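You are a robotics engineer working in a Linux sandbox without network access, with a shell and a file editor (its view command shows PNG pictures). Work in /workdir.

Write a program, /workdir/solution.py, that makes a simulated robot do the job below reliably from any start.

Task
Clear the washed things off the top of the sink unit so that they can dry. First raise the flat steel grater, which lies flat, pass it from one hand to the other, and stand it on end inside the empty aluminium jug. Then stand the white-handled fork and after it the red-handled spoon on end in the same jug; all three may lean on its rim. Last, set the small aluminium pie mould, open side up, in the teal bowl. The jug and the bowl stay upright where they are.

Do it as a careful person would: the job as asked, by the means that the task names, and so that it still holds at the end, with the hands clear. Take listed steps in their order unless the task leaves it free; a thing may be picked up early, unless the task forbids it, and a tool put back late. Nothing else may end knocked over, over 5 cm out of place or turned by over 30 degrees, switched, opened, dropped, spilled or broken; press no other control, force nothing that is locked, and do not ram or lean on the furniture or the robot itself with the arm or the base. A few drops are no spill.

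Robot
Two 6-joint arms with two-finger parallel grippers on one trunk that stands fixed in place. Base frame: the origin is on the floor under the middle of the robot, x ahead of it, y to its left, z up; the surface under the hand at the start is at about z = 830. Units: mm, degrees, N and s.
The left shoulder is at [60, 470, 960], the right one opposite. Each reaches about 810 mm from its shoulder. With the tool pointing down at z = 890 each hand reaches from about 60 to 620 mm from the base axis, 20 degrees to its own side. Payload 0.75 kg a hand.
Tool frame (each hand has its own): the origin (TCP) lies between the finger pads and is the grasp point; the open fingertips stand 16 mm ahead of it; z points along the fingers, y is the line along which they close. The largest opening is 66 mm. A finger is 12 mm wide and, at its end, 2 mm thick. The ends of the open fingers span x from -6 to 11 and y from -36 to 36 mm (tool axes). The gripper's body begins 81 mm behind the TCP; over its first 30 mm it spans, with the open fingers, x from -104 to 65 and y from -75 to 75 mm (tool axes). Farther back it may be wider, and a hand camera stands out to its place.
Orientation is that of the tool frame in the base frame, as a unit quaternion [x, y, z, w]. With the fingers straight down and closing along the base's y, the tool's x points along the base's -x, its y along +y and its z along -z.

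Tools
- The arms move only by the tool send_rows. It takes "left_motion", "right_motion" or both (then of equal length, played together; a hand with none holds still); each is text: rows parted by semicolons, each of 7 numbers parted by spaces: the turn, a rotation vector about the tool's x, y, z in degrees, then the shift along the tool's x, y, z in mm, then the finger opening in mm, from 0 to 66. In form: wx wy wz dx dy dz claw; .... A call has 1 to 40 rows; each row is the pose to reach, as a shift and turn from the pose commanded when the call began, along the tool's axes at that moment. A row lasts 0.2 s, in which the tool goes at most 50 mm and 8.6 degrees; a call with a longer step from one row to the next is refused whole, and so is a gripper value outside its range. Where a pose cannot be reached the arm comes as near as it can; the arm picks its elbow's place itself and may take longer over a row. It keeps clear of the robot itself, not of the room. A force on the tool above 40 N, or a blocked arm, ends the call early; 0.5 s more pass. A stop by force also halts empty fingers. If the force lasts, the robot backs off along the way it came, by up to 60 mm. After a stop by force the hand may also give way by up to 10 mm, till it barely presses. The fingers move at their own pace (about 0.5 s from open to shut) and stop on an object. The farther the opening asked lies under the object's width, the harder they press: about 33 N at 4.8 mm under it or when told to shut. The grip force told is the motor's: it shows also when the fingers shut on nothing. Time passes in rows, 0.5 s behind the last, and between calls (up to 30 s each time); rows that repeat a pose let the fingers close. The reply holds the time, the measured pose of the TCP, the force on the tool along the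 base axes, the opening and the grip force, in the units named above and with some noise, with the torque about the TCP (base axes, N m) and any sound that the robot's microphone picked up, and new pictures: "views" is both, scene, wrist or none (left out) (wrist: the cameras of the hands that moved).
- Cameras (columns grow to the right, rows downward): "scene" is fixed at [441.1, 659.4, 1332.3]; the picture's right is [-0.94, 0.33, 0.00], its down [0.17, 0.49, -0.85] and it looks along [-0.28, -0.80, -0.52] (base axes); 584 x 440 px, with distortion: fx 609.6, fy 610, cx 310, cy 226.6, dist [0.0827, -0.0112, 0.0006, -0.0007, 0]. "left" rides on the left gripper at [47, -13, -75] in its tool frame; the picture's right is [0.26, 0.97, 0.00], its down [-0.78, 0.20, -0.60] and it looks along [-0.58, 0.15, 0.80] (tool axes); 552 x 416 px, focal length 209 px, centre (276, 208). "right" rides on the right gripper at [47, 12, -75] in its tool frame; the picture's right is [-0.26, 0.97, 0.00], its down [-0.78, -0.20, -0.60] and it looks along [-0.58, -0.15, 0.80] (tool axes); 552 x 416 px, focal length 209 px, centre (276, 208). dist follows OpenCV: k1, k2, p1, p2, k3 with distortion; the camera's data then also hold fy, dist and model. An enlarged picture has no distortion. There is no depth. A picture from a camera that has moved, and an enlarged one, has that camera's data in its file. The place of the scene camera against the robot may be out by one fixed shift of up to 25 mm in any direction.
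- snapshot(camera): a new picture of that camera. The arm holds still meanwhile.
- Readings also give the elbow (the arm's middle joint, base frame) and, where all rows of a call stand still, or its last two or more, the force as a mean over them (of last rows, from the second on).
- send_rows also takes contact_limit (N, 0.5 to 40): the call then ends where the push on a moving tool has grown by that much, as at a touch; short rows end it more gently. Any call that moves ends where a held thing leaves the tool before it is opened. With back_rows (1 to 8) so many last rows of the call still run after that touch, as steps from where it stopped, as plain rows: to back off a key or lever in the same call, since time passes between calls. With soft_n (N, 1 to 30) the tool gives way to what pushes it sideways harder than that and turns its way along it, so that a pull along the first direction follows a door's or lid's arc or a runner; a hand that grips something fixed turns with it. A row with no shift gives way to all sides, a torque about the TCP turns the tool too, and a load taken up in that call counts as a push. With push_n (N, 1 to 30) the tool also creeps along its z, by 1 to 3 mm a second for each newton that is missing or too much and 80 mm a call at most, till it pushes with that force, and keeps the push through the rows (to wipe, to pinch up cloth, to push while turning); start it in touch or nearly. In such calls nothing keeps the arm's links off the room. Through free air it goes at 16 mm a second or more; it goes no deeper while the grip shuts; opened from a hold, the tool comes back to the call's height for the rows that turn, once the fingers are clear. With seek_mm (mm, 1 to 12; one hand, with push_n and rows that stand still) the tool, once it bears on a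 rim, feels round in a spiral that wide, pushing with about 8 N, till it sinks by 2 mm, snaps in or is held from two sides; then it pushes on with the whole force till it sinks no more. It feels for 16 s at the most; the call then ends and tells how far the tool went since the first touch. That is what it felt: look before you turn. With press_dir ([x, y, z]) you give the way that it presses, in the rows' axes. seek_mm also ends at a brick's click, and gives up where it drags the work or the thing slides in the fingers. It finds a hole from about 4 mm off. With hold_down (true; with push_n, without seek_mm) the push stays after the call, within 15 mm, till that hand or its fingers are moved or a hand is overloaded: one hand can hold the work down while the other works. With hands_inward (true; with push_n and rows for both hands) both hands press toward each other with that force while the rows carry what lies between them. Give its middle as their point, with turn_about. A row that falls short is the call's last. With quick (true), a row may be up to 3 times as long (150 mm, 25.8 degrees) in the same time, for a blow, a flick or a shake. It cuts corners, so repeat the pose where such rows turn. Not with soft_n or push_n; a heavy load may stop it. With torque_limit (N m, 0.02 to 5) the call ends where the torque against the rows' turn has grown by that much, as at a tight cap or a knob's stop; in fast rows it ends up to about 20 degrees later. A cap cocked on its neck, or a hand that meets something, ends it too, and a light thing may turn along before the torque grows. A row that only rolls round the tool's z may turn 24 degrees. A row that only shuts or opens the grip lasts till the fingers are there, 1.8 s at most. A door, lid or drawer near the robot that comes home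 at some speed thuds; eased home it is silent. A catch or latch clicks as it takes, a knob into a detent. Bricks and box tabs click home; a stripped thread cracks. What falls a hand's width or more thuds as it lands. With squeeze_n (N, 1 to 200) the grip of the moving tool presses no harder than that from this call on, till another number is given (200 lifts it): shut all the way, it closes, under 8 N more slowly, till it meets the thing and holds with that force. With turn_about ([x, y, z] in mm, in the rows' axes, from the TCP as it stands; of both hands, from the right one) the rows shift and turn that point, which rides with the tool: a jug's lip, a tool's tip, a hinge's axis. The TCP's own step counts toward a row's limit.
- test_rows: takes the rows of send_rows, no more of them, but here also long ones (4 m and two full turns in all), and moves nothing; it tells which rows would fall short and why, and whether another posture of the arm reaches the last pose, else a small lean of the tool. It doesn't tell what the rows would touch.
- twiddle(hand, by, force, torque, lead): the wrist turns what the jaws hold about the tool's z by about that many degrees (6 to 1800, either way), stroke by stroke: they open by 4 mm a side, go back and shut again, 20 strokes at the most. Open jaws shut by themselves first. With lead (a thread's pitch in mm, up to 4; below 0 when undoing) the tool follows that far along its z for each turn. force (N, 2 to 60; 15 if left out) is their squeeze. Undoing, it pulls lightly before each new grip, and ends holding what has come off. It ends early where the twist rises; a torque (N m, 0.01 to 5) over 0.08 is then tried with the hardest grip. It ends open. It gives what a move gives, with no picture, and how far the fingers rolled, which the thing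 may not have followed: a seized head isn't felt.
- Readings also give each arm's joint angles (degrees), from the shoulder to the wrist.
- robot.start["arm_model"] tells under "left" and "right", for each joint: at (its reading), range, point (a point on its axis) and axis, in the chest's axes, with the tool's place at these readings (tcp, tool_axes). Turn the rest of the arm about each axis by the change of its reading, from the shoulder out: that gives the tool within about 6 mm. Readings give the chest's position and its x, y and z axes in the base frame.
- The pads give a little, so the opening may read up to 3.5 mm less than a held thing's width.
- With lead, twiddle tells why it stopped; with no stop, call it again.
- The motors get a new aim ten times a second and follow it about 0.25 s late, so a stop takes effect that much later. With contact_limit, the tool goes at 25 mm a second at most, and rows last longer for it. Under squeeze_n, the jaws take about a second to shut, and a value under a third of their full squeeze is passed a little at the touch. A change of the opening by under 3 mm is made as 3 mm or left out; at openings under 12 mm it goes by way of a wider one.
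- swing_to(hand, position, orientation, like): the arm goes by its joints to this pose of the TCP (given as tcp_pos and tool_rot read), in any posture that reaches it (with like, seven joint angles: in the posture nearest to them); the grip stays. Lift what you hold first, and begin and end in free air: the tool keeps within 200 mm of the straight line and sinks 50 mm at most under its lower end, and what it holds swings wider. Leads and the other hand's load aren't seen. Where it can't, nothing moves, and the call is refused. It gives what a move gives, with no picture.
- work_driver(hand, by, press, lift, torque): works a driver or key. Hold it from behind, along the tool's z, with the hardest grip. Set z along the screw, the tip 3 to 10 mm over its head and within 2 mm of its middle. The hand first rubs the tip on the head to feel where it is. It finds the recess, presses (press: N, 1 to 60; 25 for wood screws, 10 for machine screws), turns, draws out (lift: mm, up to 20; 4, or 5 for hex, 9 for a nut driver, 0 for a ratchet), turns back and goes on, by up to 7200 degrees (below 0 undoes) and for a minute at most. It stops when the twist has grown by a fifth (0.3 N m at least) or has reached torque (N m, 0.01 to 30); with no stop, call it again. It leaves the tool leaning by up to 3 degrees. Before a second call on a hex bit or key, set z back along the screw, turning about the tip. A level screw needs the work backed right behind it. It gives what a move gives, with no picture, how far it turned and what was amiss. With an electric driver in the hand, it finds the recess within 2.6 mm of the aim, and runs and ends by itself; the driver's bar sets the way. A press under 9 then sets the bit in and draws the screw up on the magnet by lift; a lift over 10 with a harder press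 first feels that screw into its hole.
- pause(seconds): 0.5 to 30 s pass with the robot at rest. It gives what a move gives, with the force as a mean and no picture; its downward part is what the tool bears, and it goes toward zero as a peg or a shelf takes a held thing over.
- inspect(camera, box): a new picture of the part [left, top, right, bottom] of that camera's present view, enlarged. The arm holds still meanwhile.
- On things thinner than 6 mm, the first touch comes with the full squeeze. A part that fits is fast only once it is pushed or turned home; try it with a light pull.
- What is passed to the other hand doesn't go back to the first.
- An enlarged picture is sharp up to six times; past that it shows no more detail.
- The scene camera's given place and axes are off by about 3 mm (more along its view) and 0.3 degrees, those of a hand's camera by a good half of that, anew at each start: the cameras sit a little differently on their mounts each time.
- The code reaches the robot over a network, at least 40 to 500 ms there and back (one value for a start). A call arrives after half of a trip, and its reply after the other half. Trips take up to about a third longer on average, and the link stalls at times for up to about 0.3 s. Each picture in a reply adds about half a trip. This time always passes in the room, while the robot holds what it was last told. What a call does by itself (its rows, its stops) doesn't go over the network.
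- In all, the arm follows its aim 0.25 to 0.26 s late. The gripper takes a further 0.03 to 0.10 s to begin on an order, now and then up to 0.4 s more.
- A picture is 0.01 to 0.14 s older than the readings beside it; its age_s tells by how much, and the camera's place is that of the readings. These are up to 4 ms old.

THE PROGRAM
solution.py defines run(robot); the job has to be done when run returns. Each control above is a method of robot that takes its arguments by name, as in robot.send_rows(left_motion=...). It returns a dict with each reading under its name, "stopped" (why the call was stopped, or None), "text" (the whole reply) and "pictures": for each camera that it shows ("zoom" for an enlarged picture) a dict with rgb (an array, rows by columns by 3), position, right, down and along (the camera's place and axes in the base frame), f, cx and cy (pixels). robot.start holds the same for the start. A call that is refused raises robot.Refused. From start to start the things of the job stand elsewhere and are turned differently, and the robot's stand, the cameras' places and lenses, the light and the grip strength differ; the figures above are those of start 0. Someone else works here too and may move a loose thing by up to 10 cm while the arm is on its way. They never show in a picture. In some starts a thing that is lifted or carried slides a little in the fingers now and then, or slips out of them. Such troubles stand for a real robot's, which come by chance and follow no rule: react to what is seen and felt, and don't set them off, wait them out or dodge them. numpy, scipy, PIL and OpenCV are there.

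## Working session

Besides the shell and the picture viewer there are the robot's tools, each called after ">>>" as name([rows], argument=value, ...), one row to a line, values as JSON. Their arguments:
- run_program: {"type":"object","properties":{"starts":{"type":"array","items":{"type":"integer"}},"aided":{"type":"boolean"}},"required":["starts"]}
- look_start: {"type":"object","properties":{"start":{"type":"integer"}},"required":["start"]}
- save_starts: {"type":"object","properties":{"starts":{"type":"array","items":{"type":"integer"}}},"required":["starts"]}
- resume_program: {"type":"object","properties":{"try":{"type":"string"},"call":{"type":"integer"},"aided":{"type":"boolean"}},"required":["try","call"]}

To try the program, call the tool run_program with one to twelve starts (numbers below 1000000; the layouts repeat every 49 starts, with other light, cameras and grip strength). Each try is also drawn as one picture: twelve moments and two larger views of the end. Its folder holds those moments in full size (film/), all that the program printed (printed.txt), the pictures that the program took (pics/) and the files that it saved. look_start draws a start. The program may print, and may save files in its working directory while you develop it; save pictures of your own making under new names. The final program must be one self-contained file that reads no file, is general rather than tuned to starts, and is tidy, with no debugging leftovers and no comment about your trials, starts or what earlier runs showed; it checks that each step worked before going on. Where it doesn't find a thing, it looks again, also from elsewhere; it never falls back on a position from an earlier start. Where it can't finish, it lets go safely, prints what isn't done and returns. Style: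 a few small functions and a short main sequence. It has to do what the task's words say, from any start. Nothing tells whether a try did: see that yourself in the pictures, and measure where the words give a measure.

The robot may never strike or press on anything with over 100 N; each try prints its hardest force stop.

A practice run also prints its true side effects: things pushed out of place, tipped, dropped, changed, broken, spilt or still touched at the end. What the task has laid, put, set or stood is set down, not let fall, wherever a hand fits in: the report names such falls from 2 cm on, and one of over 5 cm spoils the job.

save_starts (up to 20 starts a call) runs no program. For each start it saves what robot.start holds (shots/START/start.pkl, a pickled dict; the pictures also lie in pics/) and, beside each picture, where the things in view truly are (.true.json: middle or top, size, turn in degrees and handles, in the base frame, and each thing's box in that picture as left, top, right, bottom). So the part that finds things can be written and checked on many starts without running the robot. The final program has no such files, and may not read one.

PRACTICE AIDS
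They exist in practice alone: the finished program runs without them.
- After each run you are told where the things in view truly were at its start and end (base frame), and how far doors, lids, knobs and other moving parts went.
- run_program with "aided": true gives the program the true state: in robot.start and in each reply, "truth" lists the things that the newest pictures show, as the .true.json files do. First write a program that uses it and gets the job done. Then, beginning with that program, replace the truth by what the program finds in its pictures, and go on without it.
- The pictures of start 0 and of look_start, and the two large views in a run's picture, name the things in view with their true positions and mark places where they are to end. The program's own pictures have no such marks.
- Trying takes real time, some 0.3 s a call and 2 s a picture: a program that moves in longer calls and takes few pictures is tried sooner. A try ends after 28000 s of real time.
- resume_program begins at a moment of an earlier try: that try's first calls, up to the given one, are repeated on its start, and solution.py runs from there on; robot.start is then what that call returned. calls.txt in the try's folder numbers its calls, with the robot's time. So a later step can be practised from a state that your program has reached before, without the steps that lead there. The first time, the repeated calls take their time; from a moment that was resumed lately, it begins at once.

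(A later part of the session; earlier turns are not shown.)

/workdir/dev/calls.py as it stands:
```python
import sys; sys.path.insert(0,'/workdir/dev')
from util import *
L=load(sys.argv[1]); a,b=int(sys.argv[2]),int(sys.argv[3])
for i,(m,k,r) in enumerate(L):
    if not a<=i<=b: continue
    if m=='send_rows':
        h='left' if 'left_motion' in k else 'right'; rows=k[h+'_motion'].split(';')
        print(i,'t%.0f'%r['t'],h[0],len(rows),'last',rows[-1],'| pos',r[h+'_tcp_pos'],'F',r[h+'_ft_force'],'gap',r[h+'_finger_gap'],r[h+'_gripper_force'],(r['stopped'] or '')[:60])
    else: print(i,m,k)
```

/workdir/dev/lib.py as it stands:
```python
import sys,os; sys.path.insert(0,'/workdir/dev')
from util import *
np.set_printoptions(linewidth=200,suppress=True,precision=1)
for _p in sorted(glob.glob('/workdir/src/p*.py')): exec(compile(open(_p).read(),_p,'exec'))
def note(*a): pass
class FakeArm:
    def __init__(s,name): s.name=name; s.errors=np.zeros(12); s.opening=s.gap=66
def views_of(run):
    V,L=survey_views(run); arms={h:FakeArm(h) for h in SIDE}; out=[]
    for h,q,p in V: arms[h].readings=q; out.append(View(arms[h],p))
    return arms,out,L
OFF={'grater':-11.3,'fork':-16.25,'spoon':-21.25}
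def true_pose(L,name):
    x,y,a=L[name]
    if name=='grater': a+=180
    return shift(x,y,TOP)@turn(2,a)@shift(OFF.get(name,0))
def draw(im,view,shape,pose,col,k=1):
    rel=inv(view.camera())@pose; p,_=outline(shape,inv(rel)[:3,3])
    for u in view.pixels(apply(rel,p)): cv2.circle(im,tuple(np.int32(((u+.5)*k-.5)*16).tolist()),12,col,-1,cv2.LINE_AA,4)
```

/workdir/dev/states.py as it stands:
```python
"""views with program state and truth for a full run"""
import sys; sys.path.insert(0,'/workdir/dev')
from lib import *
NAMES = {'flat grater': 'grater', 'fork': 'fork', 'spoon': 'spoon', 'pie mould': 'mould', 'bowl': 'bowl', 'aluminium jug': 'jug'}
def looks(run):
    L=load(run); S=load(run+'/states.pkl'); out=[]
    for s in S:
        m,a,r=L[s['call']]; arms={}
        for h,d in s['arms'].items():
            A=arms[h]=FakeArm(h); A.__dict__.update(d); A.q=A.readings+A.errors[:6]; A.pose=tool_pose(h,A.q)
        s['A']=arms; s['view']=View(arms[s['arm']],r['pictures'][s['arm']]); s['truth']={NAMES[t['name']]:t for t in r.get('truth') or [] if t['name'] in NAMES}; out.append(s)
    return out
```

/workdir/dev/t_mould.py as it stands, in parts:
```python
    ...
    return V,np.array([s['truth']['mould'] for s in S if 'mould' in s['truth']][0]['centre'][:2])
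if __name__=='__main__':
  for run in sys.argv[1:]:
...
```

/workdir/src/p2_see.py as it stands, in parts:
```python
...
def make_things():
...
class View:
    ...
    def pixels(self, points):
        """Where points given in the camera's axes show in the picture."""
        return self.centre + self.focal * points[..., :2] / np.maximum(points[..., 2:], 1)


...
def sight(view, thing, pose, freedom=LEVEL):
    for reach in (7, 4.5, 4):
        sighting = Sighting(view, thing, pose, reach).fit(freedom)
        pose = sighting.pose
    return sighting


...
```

>>> run_program(starts=[3,4,5,6,7,8,9,10], aided=true)

```text
start 3: the program ran to its end; ended at 417 s after 152 calls; force stops 0; side effects: none; picture: runs/012_start3/film.png
truly, at the start (base frame, mm): flat grater middle [468.0, 80.0, 835.0], turned -90.0 degrees; caneco top [373.0, -44.0, 834.0], turned 18.0 degrees; fork middle [420.0, 182.0, 833.0], turned -176.0 degrees; spoon middle [386.0, -170.0, 834.0], turned 0.0 degrees; pie mould middle [342.0, -249.0, 842.0], turned -143.0 degrees; bowl middle [396.0, -421.0, 855.0], turned -21.0 degrees; aluminium jug middle [390.0, -39.0, 888.0], turned 18.0 degrees; lid middle [460.0, -260.0, 856.0], turned -90.0 degrees; pepper jar middle [580.0, -280.0, 1155.0], turned -100.0 degrees; lid middle [580.0, -220.0, 965.0], turned -160.0 degrees; food tub middle [460.0, -260.0, 844.0], turned -90.0 degrees; paprika jar middle [580.0, -180.0, 1175.0], turned -160.0 degrees; palm jar middle [580.0, -350.0, 1150.0], turned -40.0 degrees; lid middle [580.0, -335.0, 955.0], turned -100.0 degrees; chillies jar middle [580.0, -220.0, 899.0], turned -160.0 degrees; cumin jar middle [580.0, -430.0, 1145.0], turned 20.0 degrees
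truly, at the end (base frame, mm): flat grater middle [396.0, -43.0, 915.0], turned -87.0 degrees; caneco top [373.0, -44.0, 834.0], turned 18.0 degrees; fork middle [345.0, -26.0, 923.0], turned -27.0 degrees; spoon middle [360.0, -73.0, 918.0], turned 72.0 degrees; pie mould middle [396.0, -419.0, 846.0], turned -146.0 degrees; bowl middle [395.0, -420.0, 855.0], turned -22.0 degrees; cumin jar middle [580.0, -430.0, 1145.0], turned 20.0 degrees; palm jar middle [580.0, -350.0, 1150.0], turned -40.0 degrees; pepper jar middle [580.0, -280.0, 1155.0], turned -100.0 degrees; lid middle [580.0, -445.0, 975.0], turned -40.0 degrees; lid middle [460.0, -260.0, 856.0], turned -90.0 degrees; lid middle [580.0, -335.0, 955.0], turned -100.0 degrees; food tub middle [460.0, -260.0, 844.0], turned -90.0 degrees; paprika jar middle [580.0, -180.0, 1175.0], turned -160.0 degrees; lid middle [580.0, -220.0, 965.0], turned -160.0 degrees; guava jar middle [580.0, -335.0, 894.0], turned -100.0 degrees
truly, parts that move: kettle switch turns from 0 (shut) to 14 (open) degrees: 0 at the start, 0 to 0 on the way, 0 at the end; kettle lid turns from 0 (shut) to 82 (open) degrees: -0 at the start, -0 to -0 on the way, -0 at the end; top black drawer slides from 0 (shut) to 336 (open) mm: 0 at the start, 0 to 0 on the way, 0 at the end

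start 4: the program crashed; ended at 366 s after 131 calls; force stops 0; side effects: none; picture: runs/012_start4/film.png
truly, at the start (base frame, mm): flat grater middle [468.0, 80.0, 835.0], turned -90.0 degrees; fork middle [392.0, 160.0, 833.0], turned 177.0 degrees; spoon middle [386.0, -170.0, 834.0], turned 0.0 degrees; pie mould middle [319.0, -251.0, 842.0], turned 16.0 degrees; bowl middle [345.0, -397.0, 855.0], turned -108.0 degrees; palm jar middle [580.0, -350.0, 1150.0], turned -40.0 degrees; pepper jar middle [580.0, -280.0, 1155.0], turned -100.0 degrees; aluminium jug middle [359.0, -82.0, 888.0], turned -1.0 degrees; lid middle [580.0, -335.0, 955.0], turned -100.0 degrees; lid middle [580.0, -220.0, 965.0], turned -160.0 degrees; lid middle [460.0, -260.0, 856.0], turned -90.0 degrees; cumin jar middle [580.0, -430.0, 1145.0], turned 20.0 degrees; lid middle [580.0, -445.0, 975.0], turned -40.0 degrees; food tub middle [460.0, -260.0, 844.0], turned -90.0 degrees; paprika jar middle [580.0, -180.0, 1175.0], turned -160.0 degrees; guava jar middle [580.0, -335.0, 894.0], turned -100.0 degrees
truly, at the end (base frame, mm): flat grater middle [366.0, -82.0, 915.0], turned -90.0 degrees; caneco top [341.0, -82.0, 834.0], turned -1.0 degrees; fork middle [309.0, -69.0, 924.0], turned -21.0 degrees; spoon middle [330.0, -112.0, 918.0], turned 74.0 degrees; pie mould middle [366.0, -296.0, 842.0], turned 27.0 degrees; bowl middle [345.0, -397.0, 855.0], turned -108.0 degrees; lid middle [460.0, -260.0, 856.0], turned -90.0 degrees; aluminium jug middle [359.0, -82.0, 888.0], turned -1.0 degrees; food tub middle [460.0, -260.0, 844.0], turned -90.0 degrees; lid middle [580.0, -220.0, 965.0], turned -160.0 degrees; chillies jar middle [580.0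, -220.0, 899.0], turned -160.0 degrees; lid middle [580.0, -335.0, 955.0], turned -100.0 degrees; guava jar middle [580.0, -335.0, 894.0], turned -100.0 degrees; lid middle [580.0, -445.0, 975.0], turned -40.0 degrees; pasta jar middle [580.0, -445.0, 904.0], turned -40.0 degrees; pepper jar middle [580.0, -280.0, 1155.0], turned -100.0 degrees
truly, parts that move: kettle switch turns from 0 (shut) to 14 (open) degrees: 0 at the start, 0 to 0 on the way, 0 at the end; kettle lid turns from 0 (shut) to 82 (open) degrees: -0 at the start, -0 to -0 on the way, -0 at the end; top black drawer slides from 0 (shut) to 336 (open) mm: 0 at the start, 0 to 0 on the way, 0 at the end
watchdog

start 5: the program crashed; ended at 420 s after 134 calls; force stops 0; side effects: mould is still touched; picture: runs/012_start5/film.png
truly, at the start (base frame, mm): flat grater middle [418.0, 30.0, 835.0], turned -90.0 degrees; caneco top [336.0, -106.0, 834.0], turned 16.0 degrees; fork middle [362.0, 86.0, 833.0], turned -1.0 degrees; spoon middle [367.0, -207.0, 834.0], turned -172.0 degrees; pie mould middle [258.0, -380.0, 842.0], turned -13.0 degrees; bowl middle [379.0, -530.0, 855.0], turned -75.0 degrees; palm jar middle [530.0, -400.0, 1150.0], turned -40.0 degrees; cumin jar middle [530.0, -480.0, 1145.0], turned 20.0 degrees; lid middle [530.0, -385.0, 955.0], turned -100.0 degrees; lid middle [530.0, -495.0, 975.0], turned -40.0 degrees; pepper jar middle [530.0, -330.0, 1155.0], turned -100.0 degrees; lid middle [410.0, -310.0, 856.0], turned -90.0 degrees; lid middle [530.0, -270.0, 965.0], turned -160.0 degrees; guava jar middle [530.0, -385.0, 894.0], turned -100.0 degrees; food tub middle [410.0, -310.0, 844.0], turned -90.0 degrees; pasta jar middle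 [530.0, -495.0, 904.0], turned -40.0 degrees
truly, at the end (base frame, mm): flat grater middle [360.0, -101.0, 916.0], turned -88.0 degrees; caneco top [336.0, -106.0, 834.0], turned 16.0 degrees; fork middle [315.0, -84.0, 921.0], turned -49.0 degrees; spoon middle [309.0, -127.0, 919.0], turned 40.0 degrees; pie mould middle [375.0, -522.0, 848.0], turned 121.0 degrees; bowl middle [379.0, -530.0, 855.0], turned -75.0 degrees; pasta jar middle [530.0, -495.0, 904.0], turned -40.0 degrees; lid middle [530.0, -495.0, 975.0], turned -40.0 degrees; guava jar middle [530.0, -385.0, 894.0], turned -100.0 degrees; lid middle [410.0, -310.0, 856.0], turned -90.0 degrees; food tub middle [410.0, -310.0, 844.0], turned -90.0 degrees; lid middle [530.0, -385.0, 955.0], turned -100.0 degrees; chillies jar middle [530.0, -270.0, 899.0], turned -160.0 degrees; lid middle [530.0, -270.0, 965.0], turned -160.0 degrees; cumin jar middle [530.0, -480.0, 1145.0], turned 20.0 degrees; pepper jar middle [530.0, -330.0, 1155.0], turned -100.0 degrees
truly, parts that move: kettle lid turns from 0 (shut) to 82 (open) degrees: -0 at the start, -0 to -0 on the way, -0 at the end; kettle switch turns from 0 (shut) to 14 (open) degrees: 0 at the start, 0 to 0 on the way, 0 at the end; kitchen tap lever turns from 0 (shut) to 90 (open) degrees: 0 at the start, 0 to 0 on the way, 0 at the end; top black drawer slides from 0 (shut) to 336 (open) mm: 0 at the start, 0 to 0 on the way, 0 at the end
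watchdog

start 6: the program crashed; ended at 370 s after 111 calls; force stops 0; side effects: spoon is still touched; picture: runs/012_start6/film.png
truly, at the start (base frame, mm): flat grater middle [418.0, 80.0, 835.0], turned -90.0 degrees; caneco top [357.0, -25.0, 834.0], turned -28.0 degrees; fork middle [342.0, 157.0, 833.0], turned 4.0 degrees; spoon middle [330.0, -145.0, 834.0], turned -178.0 degrees; pie mould middle [269.0, -254.0, 842.0], turned 170.0 degrees; bowl middle [298.0, -434.0, 855.0], turned -97.0 degrees; aluminium jug middle [373.0, -33.0, 888.0], turned -28.0 degrees; pepper jar middle [530.0, -280.0, 1155.0], turned -100.0 degrees; kettle switch middle [486.0, -2.0, 868.0], turned to 0.0 degrees (shut 0.0, open 14.0); paprika jar middle [530.0, -180.0, 1175.0], turned -160.0 degrees; lid middle [530.0, -220.0, 965.0], turned -160.0 degrees; palm jar middle [530.0, -350.0, 1150.0], turned -40.0 degrees; lid middle [410.0, -260.0, 856.0], turned -90.0 degrees; kettle lid middle [595.0, 13.0, 1045.0], turned to -0.0 degrees (shut 0.0, open 82.0); lid middle [530.0, -335.0, 955.0], turned -100.0 degrees; food tub middle [410.0, -260.0, 844.0], turned -90.0 degrees
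truly, at the end (base frame, mm): flat grater middle [344.0, -25.0, 909.0], turned -99.0 degrees; fork middle [348.0, -23.0, 915.0], turned -21.0 degrees; spoon middle [334.0, -117.0, 1104.0], turned 171.0 degrees; bowl middle [298.0, -434.0, 855.0], turned -97.0 degrees; paprika jar middle [530.0, -180.0, 1175.0], turned -160.0 degrees; pepper jar middle [530.0, -280.0, 1155.0], turned -100.0 degrees; aluminium jug middle [370.0, -36.0, 888.0], turned -31.0 degrees; lid middle [530.0, -220.0, 965.0], turned -160.0 degrees; palm jar middle [530.0, -350.0, 1150.0], turned -40.0 degrees; kettle lid middle [595.0, 13.0, 1045.0], turned to -0.0 degrees (shut 0.0, open 82.0); peanuts jar middle [530.0, -230.0, 1397.0], turned -160.0 degrees; lid middle [410.0, -260.0, 856.0], turned -90.0 degrees; kettle switch middle [486.0, -2.0, 868.0], turned to 0.0 degrees (shut 0.0, open 14.0); lid middle [530.0, -335.0, 955.0], turned -100.0 degrees; food tub middle [410.0, -260.0, 844.0], turned -90.0 degrees; chillies jar middle [530.0, -220.0, 899.0], turned -160.0 degrees
truly, parts that move: kettle switch turns from 0 (shut) to 14 (open) degrees: 0 at the start, 0 to 0 on the way, 0 at the end; kettle lid turns from 0 (shut) to 82 (open) degrees: -0 at the start, -0 to -0 on the way, -0 at the end
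watchdog

start 7: the program ran to its end; ended at 290 s after 97 calls; force stops 0; side effects: none; picture: runs/012_start7/film.png
truly, at the start (base frame, mm): flat grater middle [418.0, 80.0, 835.0], turned -90.0 degrees; caneco top [383.0, -50.0, 834.0], turned 136.0 degrees; fork middle [341.0, 177.0, 833.0], turned -166.0 degrees; spoon middle [336.0, -170.0, 834.0], turned 0.0 degrees; pie mould middle [263.0, -267.0, 842.0], turned 17.0 degrees; bowl middle [317.0, -469.0, 855.0], turned 61.0 degrees; aluminium jug middle [370.0, -37.0, 888.0], turned 136.0 degrees; palm jar middle [530.0, -350.0, 1150.0], turned -40.0 degrees; kettle switch middle [486.0, -2.0, 868.0], turned to 0.0 degrees (shut 0.0, open 14.0); cumin jar middle [530.0, -430.0, 1145.0], turned 20.0 degrees; pepper jar middle [530.0, -280.0, 1155.0], turned -100.0 degrees; kettle lid middle [595.0, 13.0, 1045.0], turned to -0.0 degrees (shut 0.0, open 82.0); kettle middle [585.0, -13.0, 944.0], turned -110.0 degrees; paprika jar middle [530.0, -180.0, 1175.0], turned -160.0 degrees; lid middle [530.0, -335.0, 955.0], turned -100.0 degrees; lid middle [530.0, -445.0, 975.0], turned -40.0 degrees
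truly, at the end (base frame, mm): flat grater middle [408.0, -49.0, 916.0], turned -89.0 degrees; caneco top [383.0, -50.0, 834.0], turned 136.0 degrees; fork middle [341.0, 177.0, 833.0], turned -166.0 degrees; spoon middle [336.0, -170.0, 834.0], turned 0.0 degrees; pie mould middle [263.0, -267.0, 842.0], turned 17.0 degrees; bowl middle [317.0, -469.0, 855.0], turned 61.0 degrees; kettle switch middle [486.0, -2.0, 868.0], turned to 0.0 degrees (shut 0.0, open 14.0); kettle middle [585.0, -13.0, 944.0], turned -110.0 degrees; aluminium jug middle [370.0, -37.0, 888.0], turned 136.0 degrees; kettle base middle [596.0, 17.0, 841.0], turned -110.0 degrees; kettle lid middle [595.0, 13.0, 1045.0], turned to -0.0 degrees (shut 0.0, open 82.0); cumin jar middle [530.0, -430.0, 1145.0], turned 20.0 degrees; palm jar middle [530.0, -350.0, 1150.0], turned -40.0 degrees; pepper jar middle [530.0, -280.0, 1155.0], turned -100.0 degrees; lid middle [530.0, -445.0, 975.0], turned -40.0 degrees; lid middle [530.0, -335.0, 955.0], turned -100.0 degrees
truly, parts that move: kettle switch turns from 0 (shut) to 14 (open) degrees: 0 at the start, 0 to 0 on the way, 0 at the end; kettle lid turns from 0 (shut) to 82 (open) degrees: -0 at the start, -0 to -0 on the way, -0 at the end
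gave up

start 8: the program ran to its end; ended at 398 s after 138 calls; force stops 0; side effects: none; picture: runs/012_start8/film.png
truly, at the start (base frame, mm): flat grater middle [418.0, 80.0, 835.0], turned -90.0 degrees; caneco top [312.0, -39.0, 834.0], turned -3.0 degrees; fork middle [375.0, 181.0, 833.0], turned -149.0 degrees; spoon middle [368.0, -167.0, 834.0], turned 164.0 degrees; pie mould middle [289.0, -285.0, 842.0], turned -89.0 degrees; bowl middle [324.0, -483.0, 855.0], turned 117.0 degrees; aluminium jug middle [330.0, -40.0, 888.0], turned -3.0 degrees; paprika jar middle [530.0, -180.0, 1175.0], turned -160.0 degrees; pepper jar middle [530.0, -280.0, 1155.0], turned -100.0 degrees; kettle switch middle [486.0, -2.0, 868.0], turned to 0.0 degrees (shut 0.0, open 14.0); palm jar middle [530.0, -350.0, 1150.0], turned -40.0 degrees; lid middle [530.0, -220.0, 965.0], turned -160.0 degrees; lid middle [410.0, -260.0, 856.0], turned -90.0 degrees; kettle lid middle [595.0, 13.0, 1045.0], turned to -0.0 degrees (shut 0.0, open 82.0); cumin jar middle [530.0, -430.0, 1145.0], turned 20.0 degrees; food tub middle [410.0, -260.0, 844.0], turned -90.0 degrees
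truly, at the end (base frame, mm): flat grater middle [337.0, -37.0, 916.0], turned -89.0 degrees; caneco top [312.0, -39.0, 834.0], turned -3.0 degrees; fork middle [287.0, -15.0, 925.0], turned -44.0 degrees; spoon middle [284.0, -56.0, 919.0], turned 30.0 degrees; pie mould middle [327.0, -485.0, 846.0], turned 101.0 degrees; bowl middle [326.0, -483.0, 855.0], turned 115.0 degrees; cumin jar middle [530.0, -430.0, 1145.0], turned 20.0 degrees; palm jar middle [530.0, -350.0, 1150.0], turned -40.0 degrees; pepper jar middle [530.0, -280.0, 1155.0], turned -100.0 degrees; lid middle [530.0, -445.0, 975.0], turned -40.0 degrees; lid middle [530.0, -335.0, 955.0], turned -100.0 degrees; lid middle [410.0, -260.0, 856.0], turned -90.0 degrees; food tub middle [410.0, -260.0, 844.0], turned -90.0 degrees; paprika jar middle [530.0, -180.0, 1175.0], turned -160.0 degrees; lid middle [530.0, -220.0, 965.0], turned -160.0 degrees; guava jar middle [530.0, -335.0, 894.0], turned -100.0 degrees
truly, parts that move: kettle switch turns from 0 (shut) to 14 (open) degrees: 0 at the start, 0 to 0 on the way, 0 at the end; kettle lid turns from 0 (shut) to 82 (open) degrees: -0 at the start, -0 to -0 on the way, -0 at the end; kitchen tap lever turns from 0 (shut) to 90 (open) degrees: 0 at the start, 0 to 0 on the way, 0 at the end; top black drawer slides from 0 (shut) to 336 (open) mm: 0 at the start, 0 to 0 on the way, 0 at the end

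start 9: the program ran to its end; ended at 289 s after 111 calls; force stops 3, the hardest at 50 N; side effects: none; picture: runs/012_start9/film.png
truly, at the start (base frame, mm): flat grater middle [468.0, 30.0, 835.0], turned -90.0 degrees; fork middle [312.0, 137.0, 833.0], turned -77.0 degrees; spoon middle [411.0, -215.0, 834.0], turned 2.0 degrees; pie mould middle [330.0, -346.0, 842.0], turned 127.0 degrees; bowl middle [370.0, -518.0, 855.0], turned 171.0 degrees; pepper jar middle [580.0, -330.0, 1155.0], turned -100.0 degrees; palm jar middle [580.0, -400.0, 1150.0], turned -40.0 degrees; cumin jar middle [580.0, -480.0, 1145.0], turned 20.0 degrees; paprika jar middle [580.0, -230.0, 1175.0], turned -160.0 degrees; kitchen tap lever middle [700.0, 531.0, 1029.0], turned to 0.0 degrees (shut 0.0, open 90.0); lid middle [460.0, -310.0, 856.0], turned -90.0 degrees; lid middle [580.0, -385.0, 955.0], turned -100.0 degrees; lid middle [580.0, -270.0, 965.0], turned -160.0 degrees; food tub middle [460.0, -310.0, 844.0], turned -90.0 degrees; lid middle [580.0, -495.0, 975.0], turned -40.0 degrees; soap dispenser pump middle [720.0, 720.0, 988.0], slid to -0.0 (shut 0.0, open 13.0)
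truly, at the end (base frame, mm): flat grater middle [403.0, -87.0, 916.0], turned -88.0 degrees; caneco top [378.0, -88.0, 834.0], turned -131.0 degrees; fork middle [312.0, 137.0, 833.0], turned -77.0 degrees; spoon middle [411.0, -215.0, 834.0], turned 2.0 degrees; pie mould middle [330.0, -346.0, 842.0], turned 127.0 degrees; bowl middle [370.0, -518.0, 855.0], turned 171.0 degrees; palm jar middle [580.0, -400.0, 1150.0], turned -40.0 degrees; pepper jar middle [580.0, -330.0, 1155.0], turned -100.0 degrees; aluminium jug middle [366.0, -102.0, 888.0], turned -131.0 degrees; cumin jar middle [580.0, -480.0, 1145.0], turned 20.0 degrees; lid middle [460.0, -310.0, 856.0], turned -90.0 degrees; food tub middle [460.0, -310.0, 844.0], turned -90.0 degrees; lid middle [580.0, -385.0, 955.0], turned -100.0 degrees; lid middle [580.0, -495.0, 975.0], turned -40.0 degrees; paprika jar middle [580.0, -230.0, 1175.0], turned -160.0 degrees; lid middle [580.0, -270.0, 965.0], turned -160.0 degrees
truly, parts that move: kitchen tap lever turns from 0 (shut) to 90 (open) degrees: 0 at the start, 0 to 0 on the way, 0 at the end; soap dispenser pump slides from 0 (shut) to 13 (open) mm: -0 at the start, -0 to -0 on the way, -0 at the end; kettle lid turns from 0 (shut) to 82 (open) degrees: -0 at the start, -0 to -0 on the way, -0 at the end; kettle switch turns from 0 (shut) to 14 (open) degrees: 0 at the start, 0 to 0 on the way, 0 at the end
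gave up

start 10: the program ran to its end; ended at 282 s after 89 calls; force stops 0; side effects: none; picture: runs/012_start10/film.png
truly, at the start (base frame, mm): flat grater middle [418.0, 80.0, 835.0], turned -90.0 degrees; caneco top [365.0, -27.0, 834.0], turned -102.0 degrees; fork middle [369.0, 159.0, 833.0], turned -179.0 degrees; spoon middle [353.0, -166.0, 834.0], turned 4.0 degrees; pie mould middle [273.0, -284.0, 842.0], turned 98.0 degrees; bowl middle [382.0, -425.0, 855.0], turned -100.0 degrees; aluminium jug middle [361.0, -45.0, 888.0], turned -102.0 degrees; pepper jar middle [530.0, -280.0, 1155.0], turned -100.0 degrees; palm jar middle [530.0, -350.0, 1150.0], turned -40.0 degrees; paprika jar middle [530.0, -180.0, 1175.0], turned -160.0 degrees; cumin jar middle [530.0, -430.0, 1145.0], turned 20.0 degrees; kettle switch middle [486.0, -2.0, 868.0], turned to 0.0 degrees (shut 0.0, open 14.0); lid middle [530.0, -220.0, 965.0], turned -160.0 degrees; lid middle [530.0, -335.0, 955.0], turned -100.0 degrees; lid middle [410.0, -260.0, 856.0], turned -90.0 degrees; lid middle [530.0, -445.0, 975.0], turned -40.0 degrees
truly, at the end (base frame, mm): flat grater middle [391.0, -27.0, 916.0], turned -90.0 degrees; caneco top [365.0, -27.0, 834.0], turned -102.0 degrees; fork middle [369.0, 159.0, 833.0], turned -179.0 degrees; spoon middle [353.0, -166.0, 834.0], turned 4.0 degrees; pie mould middle [273.0, -284.0, 842.0], turned 98.0 degrees; bowl middle [382.0, -425.0, 855.0], turned -100.0 degrees; kettle lid middle [595.0, 13.0, 1045.0], turned to -0.0 degrees (shut 0.0, open 82.0); kettle switch middle [486.0, -2.0, 868.0], turned to 0.0 degrees (shut 0.0, open 14.0); cumin jar middle [530.0, -430.0, 1145.0], turned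 20.0 degrees; palm jar middle [530.0, -350.0, 1150.0], turned -40.0 degrees; aluminium jug middle [361.0, -45.0, 888.0], turned -102.0 degrees; kettle middle [585.0, -13.0, 944.0], turned -110.0 degrees; pepper jar middle [530.0, -280.0, 1155.0], turned -100.0 degrees; lid middle [530.0, -445.0, 975.0], turned -40.0 degrees; lid middle [530.0, -335.0, 955.0], turned -100.0 degrees; lid middle [410.0, -260.0, 856.0], turned -90.0 degrees
truly, parts that move: kettle switch turns from 0 (shut) to 14 (open) degrees: 0 at the start, 0 to 0 on the way, 0 at the end; kettle lid turns from 0 (shut) to 82 (open) degrees: -0 at the start, -0 to -0 on the way, -0 at the end
gave up
```

```bash
cd /workdir; ls -l --time-style=full-iso runs/012_start*/log.txt | awk '{print $7,$9}'; for n in 7 9 10; do echo == $n; grep -v '^\S* \S*   true\|via\|cheapest' runs/012_start$n/log.txt | cut -c1-170 | tail -n +2 | tail -22; done
```

```text
17:55:49.800176603 runs/012_start10/log.txt
18:00:20.628176603 runs/012_start3/log.txt
17:58:23.860176603 runs/012_start4/log.txt
18:00:29.680176603 runs/012_start5/log.txt
17:58:16.000176603 runs/012_start6/log.txt
17:56:37.512176603 runs/012_start7/log.txt
17:59:40.136176603 runs/012_start8/log.txt
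17:55:30.876176603 runs/012_start9/log.txt
== 7
[45 t157] at [0.5, -0.3, -0.6]
[46 t159] gap grater 45.1
[57 t205] confirm jug 7.9 8.6 [-1.8, -0.2, 0.2]
[60 t212] at [1.3, 0.3, 2.2]
[66 t219] pick left [0.0, 160.0, 0.0, -52.0, 0.0, 17.8] [0.0, 0.0, 0.0, 0.0, 0.0, 0.0]
[71 t243] confirm fork 6.1 5.0 [-5.1, -0.5, -3.2]
[71 t243] TROUBLE the fork is not where it was seen
[75 t247] find fork 7.4 1.4 [356.7, 188.1, 830.6]
[77 t252] find fork 10.0 10.0 [359.6, 188.1, 826.3]
[77 t252] pick left [0.0, 160.0, 0.0, -52.0, 0.0, 17.8] [0.0, 0.0, 0.0, 0.0, 0.0, 0.0]
[79 t259] confirm fork 6.0 5.0 [-5.8, -0.1, -2.1]
[79 t259] TROUBLE the fork is not where it was seen
[83 t263] find fork 7.3 0.0 [356.7, 188.4, 830.3]
[85 t268] find fork 10.0 10.0 [359.3, 188.1, 826.0]
[85 t268] pick left [0.0, 160.0, 0.0, -52.0, 0.0, 17.8] [0.0, 0.0, 0.0, 0.0, 0.0, 0.0]
[87 t274] confirm fork 6.0 5.0 [-6.4, -0.8, -3.8]
[87 t274] TROUBLE the fork is not where it was seen
[91 t278] find fork 7.4 0.0 [357.2, 188.4, 830.6]
[93 t283] find fork 9.8 8.6 [359.2, 187.9, 826.6]
[93 t283] pick left [0.0, 160.0, 0.0, -52.0, 0.0, 17.8] [0.0, 0.0, 0.0, 0.0, 0.0, 0.0]
[95 t289] confirm fork 6.5 5.6 [-6.2, -0.3, -3.9]
[95 t289] TROUBLE the fork is not where it was seen
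== 9
[70 t223] confirm fork 10.0 10.0 [0.4, 0.1, -0.2]
[71 t226] touch [0.7, 2.5, 8.8]
[72 t227] STOPPED stopped in row 2 (left hand): the force on the tool passed its limit at 50 N (the readings are from after the stop); the commanded pose is now the measu
[72 t227] TROUBLE left arm: stopped in row 2 (left hand): the force on the tool passed its limit at 50 N (the readings are from after the stop); the commanded pose is now
[77 t235] pick left [0.0, 160.0, 0.0, -52.0, 0.0, 17.8] [0.0, 0.0, 0.0, 0.0, 0.0, 0.0]
[79 t236] confirm fork 10.0 10.0 [-0.2, -0.3, -0.2]
[81 t240] confirm fork 10.0 10.0 [0.4, 0.4, -0.2]
[82 t243] touch [-0.1, 2.2, 9.4]
[83 t244] STOPPED stopped in row 1 (left hand): the force on the tool passed its limit at 41 N (the readings are from after the stop); the commanded pose is now the measu
[83 t244] TROUBLE left arm: stopped in row 1 (left hand): the force on the tool passed its limit at 41 N (the readings are from after the stop); the commanded pose is now
[88 t252] pick left [0.0, 160.0, 0.0, -52.0, 0.0, 17.8] [0.0, 0.0, 0.0, 0.0, 0.0, 0.0]
[90 t254] confirm fork 10.0 10.0 [-0.4, -0.1, 0.0]
[92 t258] confirm fork 10.0 10.0 [0.2, -0.0, -0.3]
[93 t261] touch [1.3, 0.9, 9.2]
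[94 t262] STOPPED stopped in row 2 (left hand): the force on the tool passed its limit at 47 N (the readings are from after the stop); the commanded pose is now the measu
[94 t262] TROUBLE left arm: stopped in row 2 (left hand): the force on the tool passed its limit at 47 N (the readings are from after the stop); the commanded pose is now
[99 t269] pick left [0.0, 160.0, 0.0, -52.0, 0.0, 17.8] [0.0, 0.0, 0.0, 0.0, 0.0, 0.0]
[101 t272] confirm fork 10.0 10.0 [-0.1, 0.0, -0.2]
[103 t275] confirm fork 10.0 10.0 [0.2, -0.4, -0.3]
[104 t278] touch [1.0, 1.1, 8.4]
[106 t281] gap fork 0.0
[106 t281] TROUBLE the left hand missed the fork
== 10
[27 t96]   ? board [299.1, -257.0, 830.0]
[27 t96] pick left [0.0, 180.0, 0.0, -15.0, 0.0, 15.0] [0.0, 0.0, 0.0, 0.0, 0.0, 0.0]
[30 t122] confirm grater 7.8 10.0 [0.3, -0.1, 0.7]
[32 t125] confirm grater 6.6 9.4 [-0.6, 0.0, -0.3]
[33 t129] touch [-0.6, 0.6, 2.0]
[35 t133] gap grater 47.1
[44 t161] at [0.8, -0.3, 0.3]
[45 t163] gap grater 45.1
[56 t212] confirm jug 8.2 9.0 [-1.3, -0.6, 0.2]
[59 t220] at [1.1, 0.5, 1.8]
[65 t229] pick left [0.0, 160.0, 0.0, -36.0, 0.0, 17.8] [0.0, 0.0, 0.0, 0.0, 0.0, 0.0]
[70 t253] confirm fork 7.9 10.0 [-4.0, -0.9, -1.6]
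[72 t257] confirm fork 6.3 10.0 [-0.7, -0.0, -1.0]
[72 t257] TROUBLE the fork is not where it was seen
[79 t270] find fork 10.0 10.0 [379.5, 165.7, 825.7]
[79 t270] pick left [0.0, 160.0, 0.0, -36.0, 0.0, 17.8] [0.0, 0.0, 0.0, 0.0, 0.0, 0.0]
[81 t274] confirm fork 6.0 8.3 [-3.2, -2.7, -0.5]
[81 t274] TROUBLE the fork is not where it was seen
[85 t279] find fork 7.7 5.7 [580.8, -16.7, 830.3]
[85 t279] TROUBLE there is no room to take the fork
[87 t279] TROUBLE there is no room to take the fork
```

```bash
cd /workdir; tail -n +8 runs/012_start6/log.txt | cut -c1-170 | grep -v cheapest; echo; tail -12 runs/012_start4/log.txt | cut -c1-170
```

```text
[28 t101]   true mould age 0 [269.0, -254.0, 842.0] yaw 170.0 tilt 0 z [830.0, 853.0] est-true [8.5, 1.5, 0.0]
[28 t101] pick left [0.0, 180.0, 0.0, -15.0, 0.0, 15.0] [0.0, 0.0, 0.0, 0.0, 0.0, 0.0]
[31 t127] confirm grater 7.4 10.0 [0.4, -1.8, 2.3]
[31 t127]   true grater age 0 [418.0, 80.0, 835.0] yaw -90.0 tilt 90 z [830.0, 840.0] est-true [6.7, 4.8, -1.0]
[33 t131] confirm grater 6.4 9.0 [-0.2, 0.0, 1.4]
[33 t131]   true grater age 0 [418.0, 80.0, 835.0] yaw -90.0 tilt 90 z [830.0, 840.0] est-true [6.7, 4.8, -1.0]
[33 t131] TROUBLE the grater is not where it was seen
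[35 t131]   true jug age 0 [373.0, -33.0, 888.0] yaw -28.0 tilt 0 z [830.0, 945.0] est-true [6.7, 4.9, 0.0]
[35 t131]   true bowl age 0 [298.0, -434.0, 855.0] yaw -97.0 tilt 0 z [830.0, 881.0] est-true [10.1, 4.0, 0.0]
[35 t131]   true grater age 0 [418.0, 80.0, 835.0] yaw -90.0 tilt 90 z [830.0, 840.0] est-true [6.7, 4.8, -1.0]
[35 t131]   true fork age 0 [342.0, 157.0, 833.0] yaw 4.0 tilt 0 z [830.0, 837.0] est-true [4.2, 6.3, 1.0]
[35 t131]   true spoon age 0 [330.0, -145.0, 834.0] yaw -178.0 tilt 0 z [830.0, 837.0] est-true [4.1, 4.5, 0.0]
[35 t131]   true mould age 0 [269.0, -254.0, 842.0] yaw 170.0 tilt 0 z [830.0, 853.0] est-true [8.5, 1.5, 0.0]
[37 t137] find grater 9.8 9.0 [435.7, 85.0, 830.3]
[37 t137]   true grater age 0 [418.0, 80.0, 835.0] yaw -90.0 tilt 90 z [830.0, 840.0] est-true [7.2, 4.9, -1.0]
[37 t137] pick left [0.0, 180.0, 0.0, -15.0, 0.0, 15.0] [0.0, 0.0, 0.0, 0.0, 0.0, 0.0]
[39 t141] confirm grater 8.1 10.0 [-0.1, -0.0, 2.7]
[39 t141]   true grater age 0 [418.0, 80.0, 835.0] yaw -90.0 tilt 90 z [830.0, 840.0] est-true [7.2, 4.9, -1.0]
[41 t144] confirm grater 7.0 9.0 [-0.3, 0.2, -0.2]
[41 t144]   true grater age 0 [418.0, 80.0, 835.0] yaw -90.0 tilt 90 z [830.0, 840.0] est-true [6.9, 5.2, -1.0]
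[42 t148] touch [0.8, -1.2, 3.6]
[44 t152] gap grater 46.9
[46 t155]   true grater age 0 [416.0, 81.0, 871.0] yaw -90.0 tilt 89 z [865.0, 878.0] est-true [7.7, 5.7, 0.4]
[49 t167]   true grater age 0 [322.0, 69.0, 1015.0] yaw -1.0 tilt 7 z [933.0, 1097.0] est-true [5.3, 9.1, -1.8]
[51 t176]   true grater age 0 [322.0, 70.0, 1016.0] yaw -1.0 tilt 7 z [933.0, 1098.0] est-true [5.3, 8.1, -2.8]
[52 t179] via [0.2, 0.3, -0.9]
[53 t182] at [0.5, 0.2, -0.2]
[54 t184] gap grater 43.1
[58 t193]   true grater age 0 [322.0, 72.0, 1017.0] yaw -1.0 tilt 7 z [935.0, 1099.0] est-true [5.3, 6.1, -3.8]
[65 t234] confirm jug 8.1 8.7 [-1.5, 0.0, 0.3]
[65 t234]   true jug age 0 [373.0, -33.0, 888.0] yaw -28.0 tilt 0 z [830.0, 945.0] est-true [1.2, -0.2, 0.0]
[65 t234]   true grater age 0 [372.0, -23.0, 1066.0] yaw -91.0 tilt 2 z [984.0, 1149.0] est-true [11.4, 4.2, -2.6]
[67 t240] via [-1.4, -0.7, -0.6]
[68 t242] at [0.7, 0.5, 0.4]
[69 t242]   true grater age 0 [373.0, -24.0, 919.0] yaw -89.0 tilt 3 z [836.0, 1001.0] est-true [12.3, 4.3, -4.0]
[74 t250]   true grater age 0 [342.0, -26.0, 911.0] yaw -90.0 tilt 25 z [834.0, 987.0] est-true [43.3, 6.3, 4.0]
[74 t250] pick left [171.7, 0.0, 54.1, -52.0, 0.0, 15.5] [0.0, 0.0, 0.0, 0.0, 0.0, 0.0]
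[79 t276] confirm fork 10.0 8.9 [1.4, -1.1, 0.5]
[79 t276]   true fork age 0 [342.0, 157.0, 833.0] yaw 4.0 tilt 0 z [830.0, 837.0] est-true [5.6, 5.1, 1.0]
[81 t281] confirm fork 10.0 7.8 [-0.6, -0.6, -0.2]
[81 t281]   true fork age 0 [342.0, 157.0, 833.0] yaw 4.0 tilt 0 z [830.0, 837.0] est-true [5.0, 4.5, 1.0]
[82 t285] touch [-0.5, 0.4, 2.3]
[84 t289] gap fork 10.8
[86 t292]   true fork age 0 [342.0, 155.0, 883.0] yaw 4.0 tilt 0 z [880.0, 887.0] est-true [5.3, 5.0, 0.3]
[91 t311] confirm jug 9.6 9.4 [3.8, 1.7, 0.2]
[91 t311]   true jug age 0 [373.0, -33.0, 888.0] yaw -28.0 tilt 0 z [830.0, 945.0] est-true [7.8, 4.6, 0.0]
[91 t311]   true fork age 0 [331.0, -12.0, 1061.0] yaw -33.0 tilt 98 z [969.0, 1153.0] est-true [5.1, 4.9, -0.1]
[93 t317] via [3.3, 1.7, 8.6]
[94 t320] at [2.0, 0.8, 6.0]
[95 t320]   true fork age 0 [346.0, -17.0, 935.0] yaw -29.0 tilt 111 z [847.0, 1022.0] est-true [-6.6, 12.0, -4.3]
[100 t329]   true fork age 0 [348.0, -23.0, 915.0] yaw -21.0 tilt 119 z [832.0, 998.0] est-true [-8.6, 18.0, 15.7]
[100 t329] pick right [-0.0, -170.0, -0.0, -44.0, 0.0, 15.8] [-8.0, 0.0, 0.0, 0.0, 0.0, 0.8]
[103 t345] confirm spoon 10.0 10.0 [-2.0, 0.4, -2.5]
[103 t345]   true spoon age 0 [330.0, -145.0, 834.0] yaw -178.0 tilt 0 z [830.0, 837.0] est-true [2.1, 4.8, 0.0]
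[105 t350] confirm spoon 10.0 10.0 [-1.3, -0.5, -1.8]
[105 t350]   true spoon age 0 [330.0, -145.0, 834.0] yaw -178.0 tilt 0 z [830.0, 837.0] est-true [0.9, 4.3, 0.0]
[106 t353] touch [0.8, -0.8, 4.0]
[108 t357] gap spoon 11.0
[110 t360]   true spoon age 0 [328.0, -145.0, 873.0] yaw -177.0 tilt 3 z [866.0, 879.0] est-true [1.4, 2.4, 3.3]

[115 t318]   true spoon age 0 [377.0, -171.0, 872.0] yaw 1.0 tilt 7 z [866.0, 878.0] est-true [10.2, -0.5, 2.7]
[115 t318] cheapest stand the spoon in the jug 0.8
[118 t334] cheapest watch 2.1
[120 t339] confirm jug 6.7 7.6 [-1.9, 2.0, 0.1]
[120 t339]   true jug age 0 [359.0, -82.0, 888.0] yaw -1.0 tilt 0 z [830.0, 945.0] est-true [-1.9, -7.4, 0.0]
[120 t339]   true spoon age 0 [333.0, -100.0, 1072.0] yaw 69.0 tilt 101 z [987.0, 1157.0] est-true [0.7, -10.0, -11.6]
[122 t343] via [-0.0, 2.4, 2.8]
[123 t345] at [-0.4, -0.8, 0.7]
[124 t345]   true spoon age 0 [334.0, -102.0, 933.0] yaw 70.0 tilt 101 z [848.0, 1018.0] est-true [-0.6, -8.0, -10.4]
[129 t354]   true spoon age 0 [330.0, -112.0, 918.0] yaw 74.0 tilt 105 z [834.0, 1002.0] est-true [3.4, 2.0, 4.6]
[130 t359] cheapest take the mould 0.0
[130 t359] pick right [0.0, 165.0, 0.0, 0.0, 0.0, 26.0] [0.0, 0.0, 0.0, 0.0, 0.0, 0.0]
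```

```bash
cd /workdir; cat > dev/show.py <<'E'
"""show.py run:call:thing ... -> v/m.png with the sighting's edges (green good, red shown but bad)"""
import sys; sys.path.insert(0,'/workdir/dev')
from states import *
def overlay(v,S,k=1.15):
    im=cv2.resize(v.rgb[...,::-1],None,fx=k,fy=k,interpolation=cv2.INTER_CUBIC)
    for s in S:
        draw(im,v,s.thing.body,s.pose,(255,200,0),k)
        for r,g,sh in zip(s.rays,s.good,s.shown):
            if sh: cv2.circle(im,tuple(np.int32(((v.pixels(r*100)+.5)*k-.5)*16).tolist()),28,(0,255,0) if g else (0,0,255),-1,cv2.LINE_AA,4)
    return im
def grid(ims,n=3):
    while len(ims)%n: ims.append(ims[0]*0)
    cv2.imwrite('/workdir/v/m.png',np.vstack([np.hstack(ims[i:i+n]) for i in range(0,len(ims),n)]))
if __name__=='__main__':
    ims=[]; C={}
    for a in sys.argv[1:]:
        run,call,name=a.split(':'); C.setdefault(run,None); C[run]=C[run] or looks('/workdir/runs/'+run)
        s=[s for s in C[run] if s['call']==int(call)][0]; T={t.name:t for t in make_things()}
        S=[sight(s['view'],T[name],s['things'][name])] if name else []
        im=overlay(s['view'],S); cv2.putText(im,a+(' q%.2f p%.2f w%.2f'%(S[0].quality,S[0].pinned,S[0].whole) if S else ''),(5,15),0,.5,(0,255,255)); ims.append(im)
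    grid(ims)
E
python3 dev/show.py 012_start7:71:fork 012_start10:72:fork 012_start10:81:fork 012_start6:33:grater 012_start10:32:grater 012_start9:68:fork 012_start9:70:fork 012_start9:73: 012_start10:85:; python3 dev/calls.py runs/012_start9 69 72;  python3 dev/calls.py runs/012_start9 102 106
```

```text
69 t223 l 11 last 0.79 1.32 -0.55 4.29 1.50 74.48 40.00 | pos [295.1, 214.1, 873.7] F [-0.7, 0.7, 5.3] gap 38.9 0.0 
70 snapshot {'camera': 'left'}
71 t226 l 10 last -0.08 0.06 -0.36 1.14 2.35 30.58 40.00 | pos [299.0, 207.8, 853.1] F [-8.0, 17.0, 33.5] gap 39.7 2.9 
72 t227 l 5 last -1.04 -1.29 0.43 -10.48 3.06 -17.31 15.00 | pos [296.7, 207.4, 853.0] F [-0.7, 0.5, 5.9] gap 35.4 1.4 stopped in row 2 (left hand): the force on the tool passed i
102 t275 l 11 last 1.04 1.35 -0.05 4.70 -1.41 77.42 40.00 | pos [295.5, 213.7, 874.6] F [-2.2, 2.7, 4.7] gap 39.7 0.0 
103 snapshot {'camera': 'left'}
104 t278 l 10 last 0.13 -0.03 -0.32 1.39 2.16 31.32 40.00 | pos [299.6, 205.8, 853.4] F [-6.5, 12.4, 28.2] gap 40.3 2.2 
105 t280 l 5 last -1.04 -1.29 0.43 -10.48 3.14 -16.98 15.00 | pos [299.0, 203.8, 855.1] F [-4.1, 3.0, -6.6] gap 15.4 0.0 
106 t281 l 5 last 0.00 0.00 -0.00 -0.00 0.00 0.00 0.00 | pos [299.5, 203.9, 855.4] F [-1.0, 1.2, -4.4] gap 0.0 23.2 
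```

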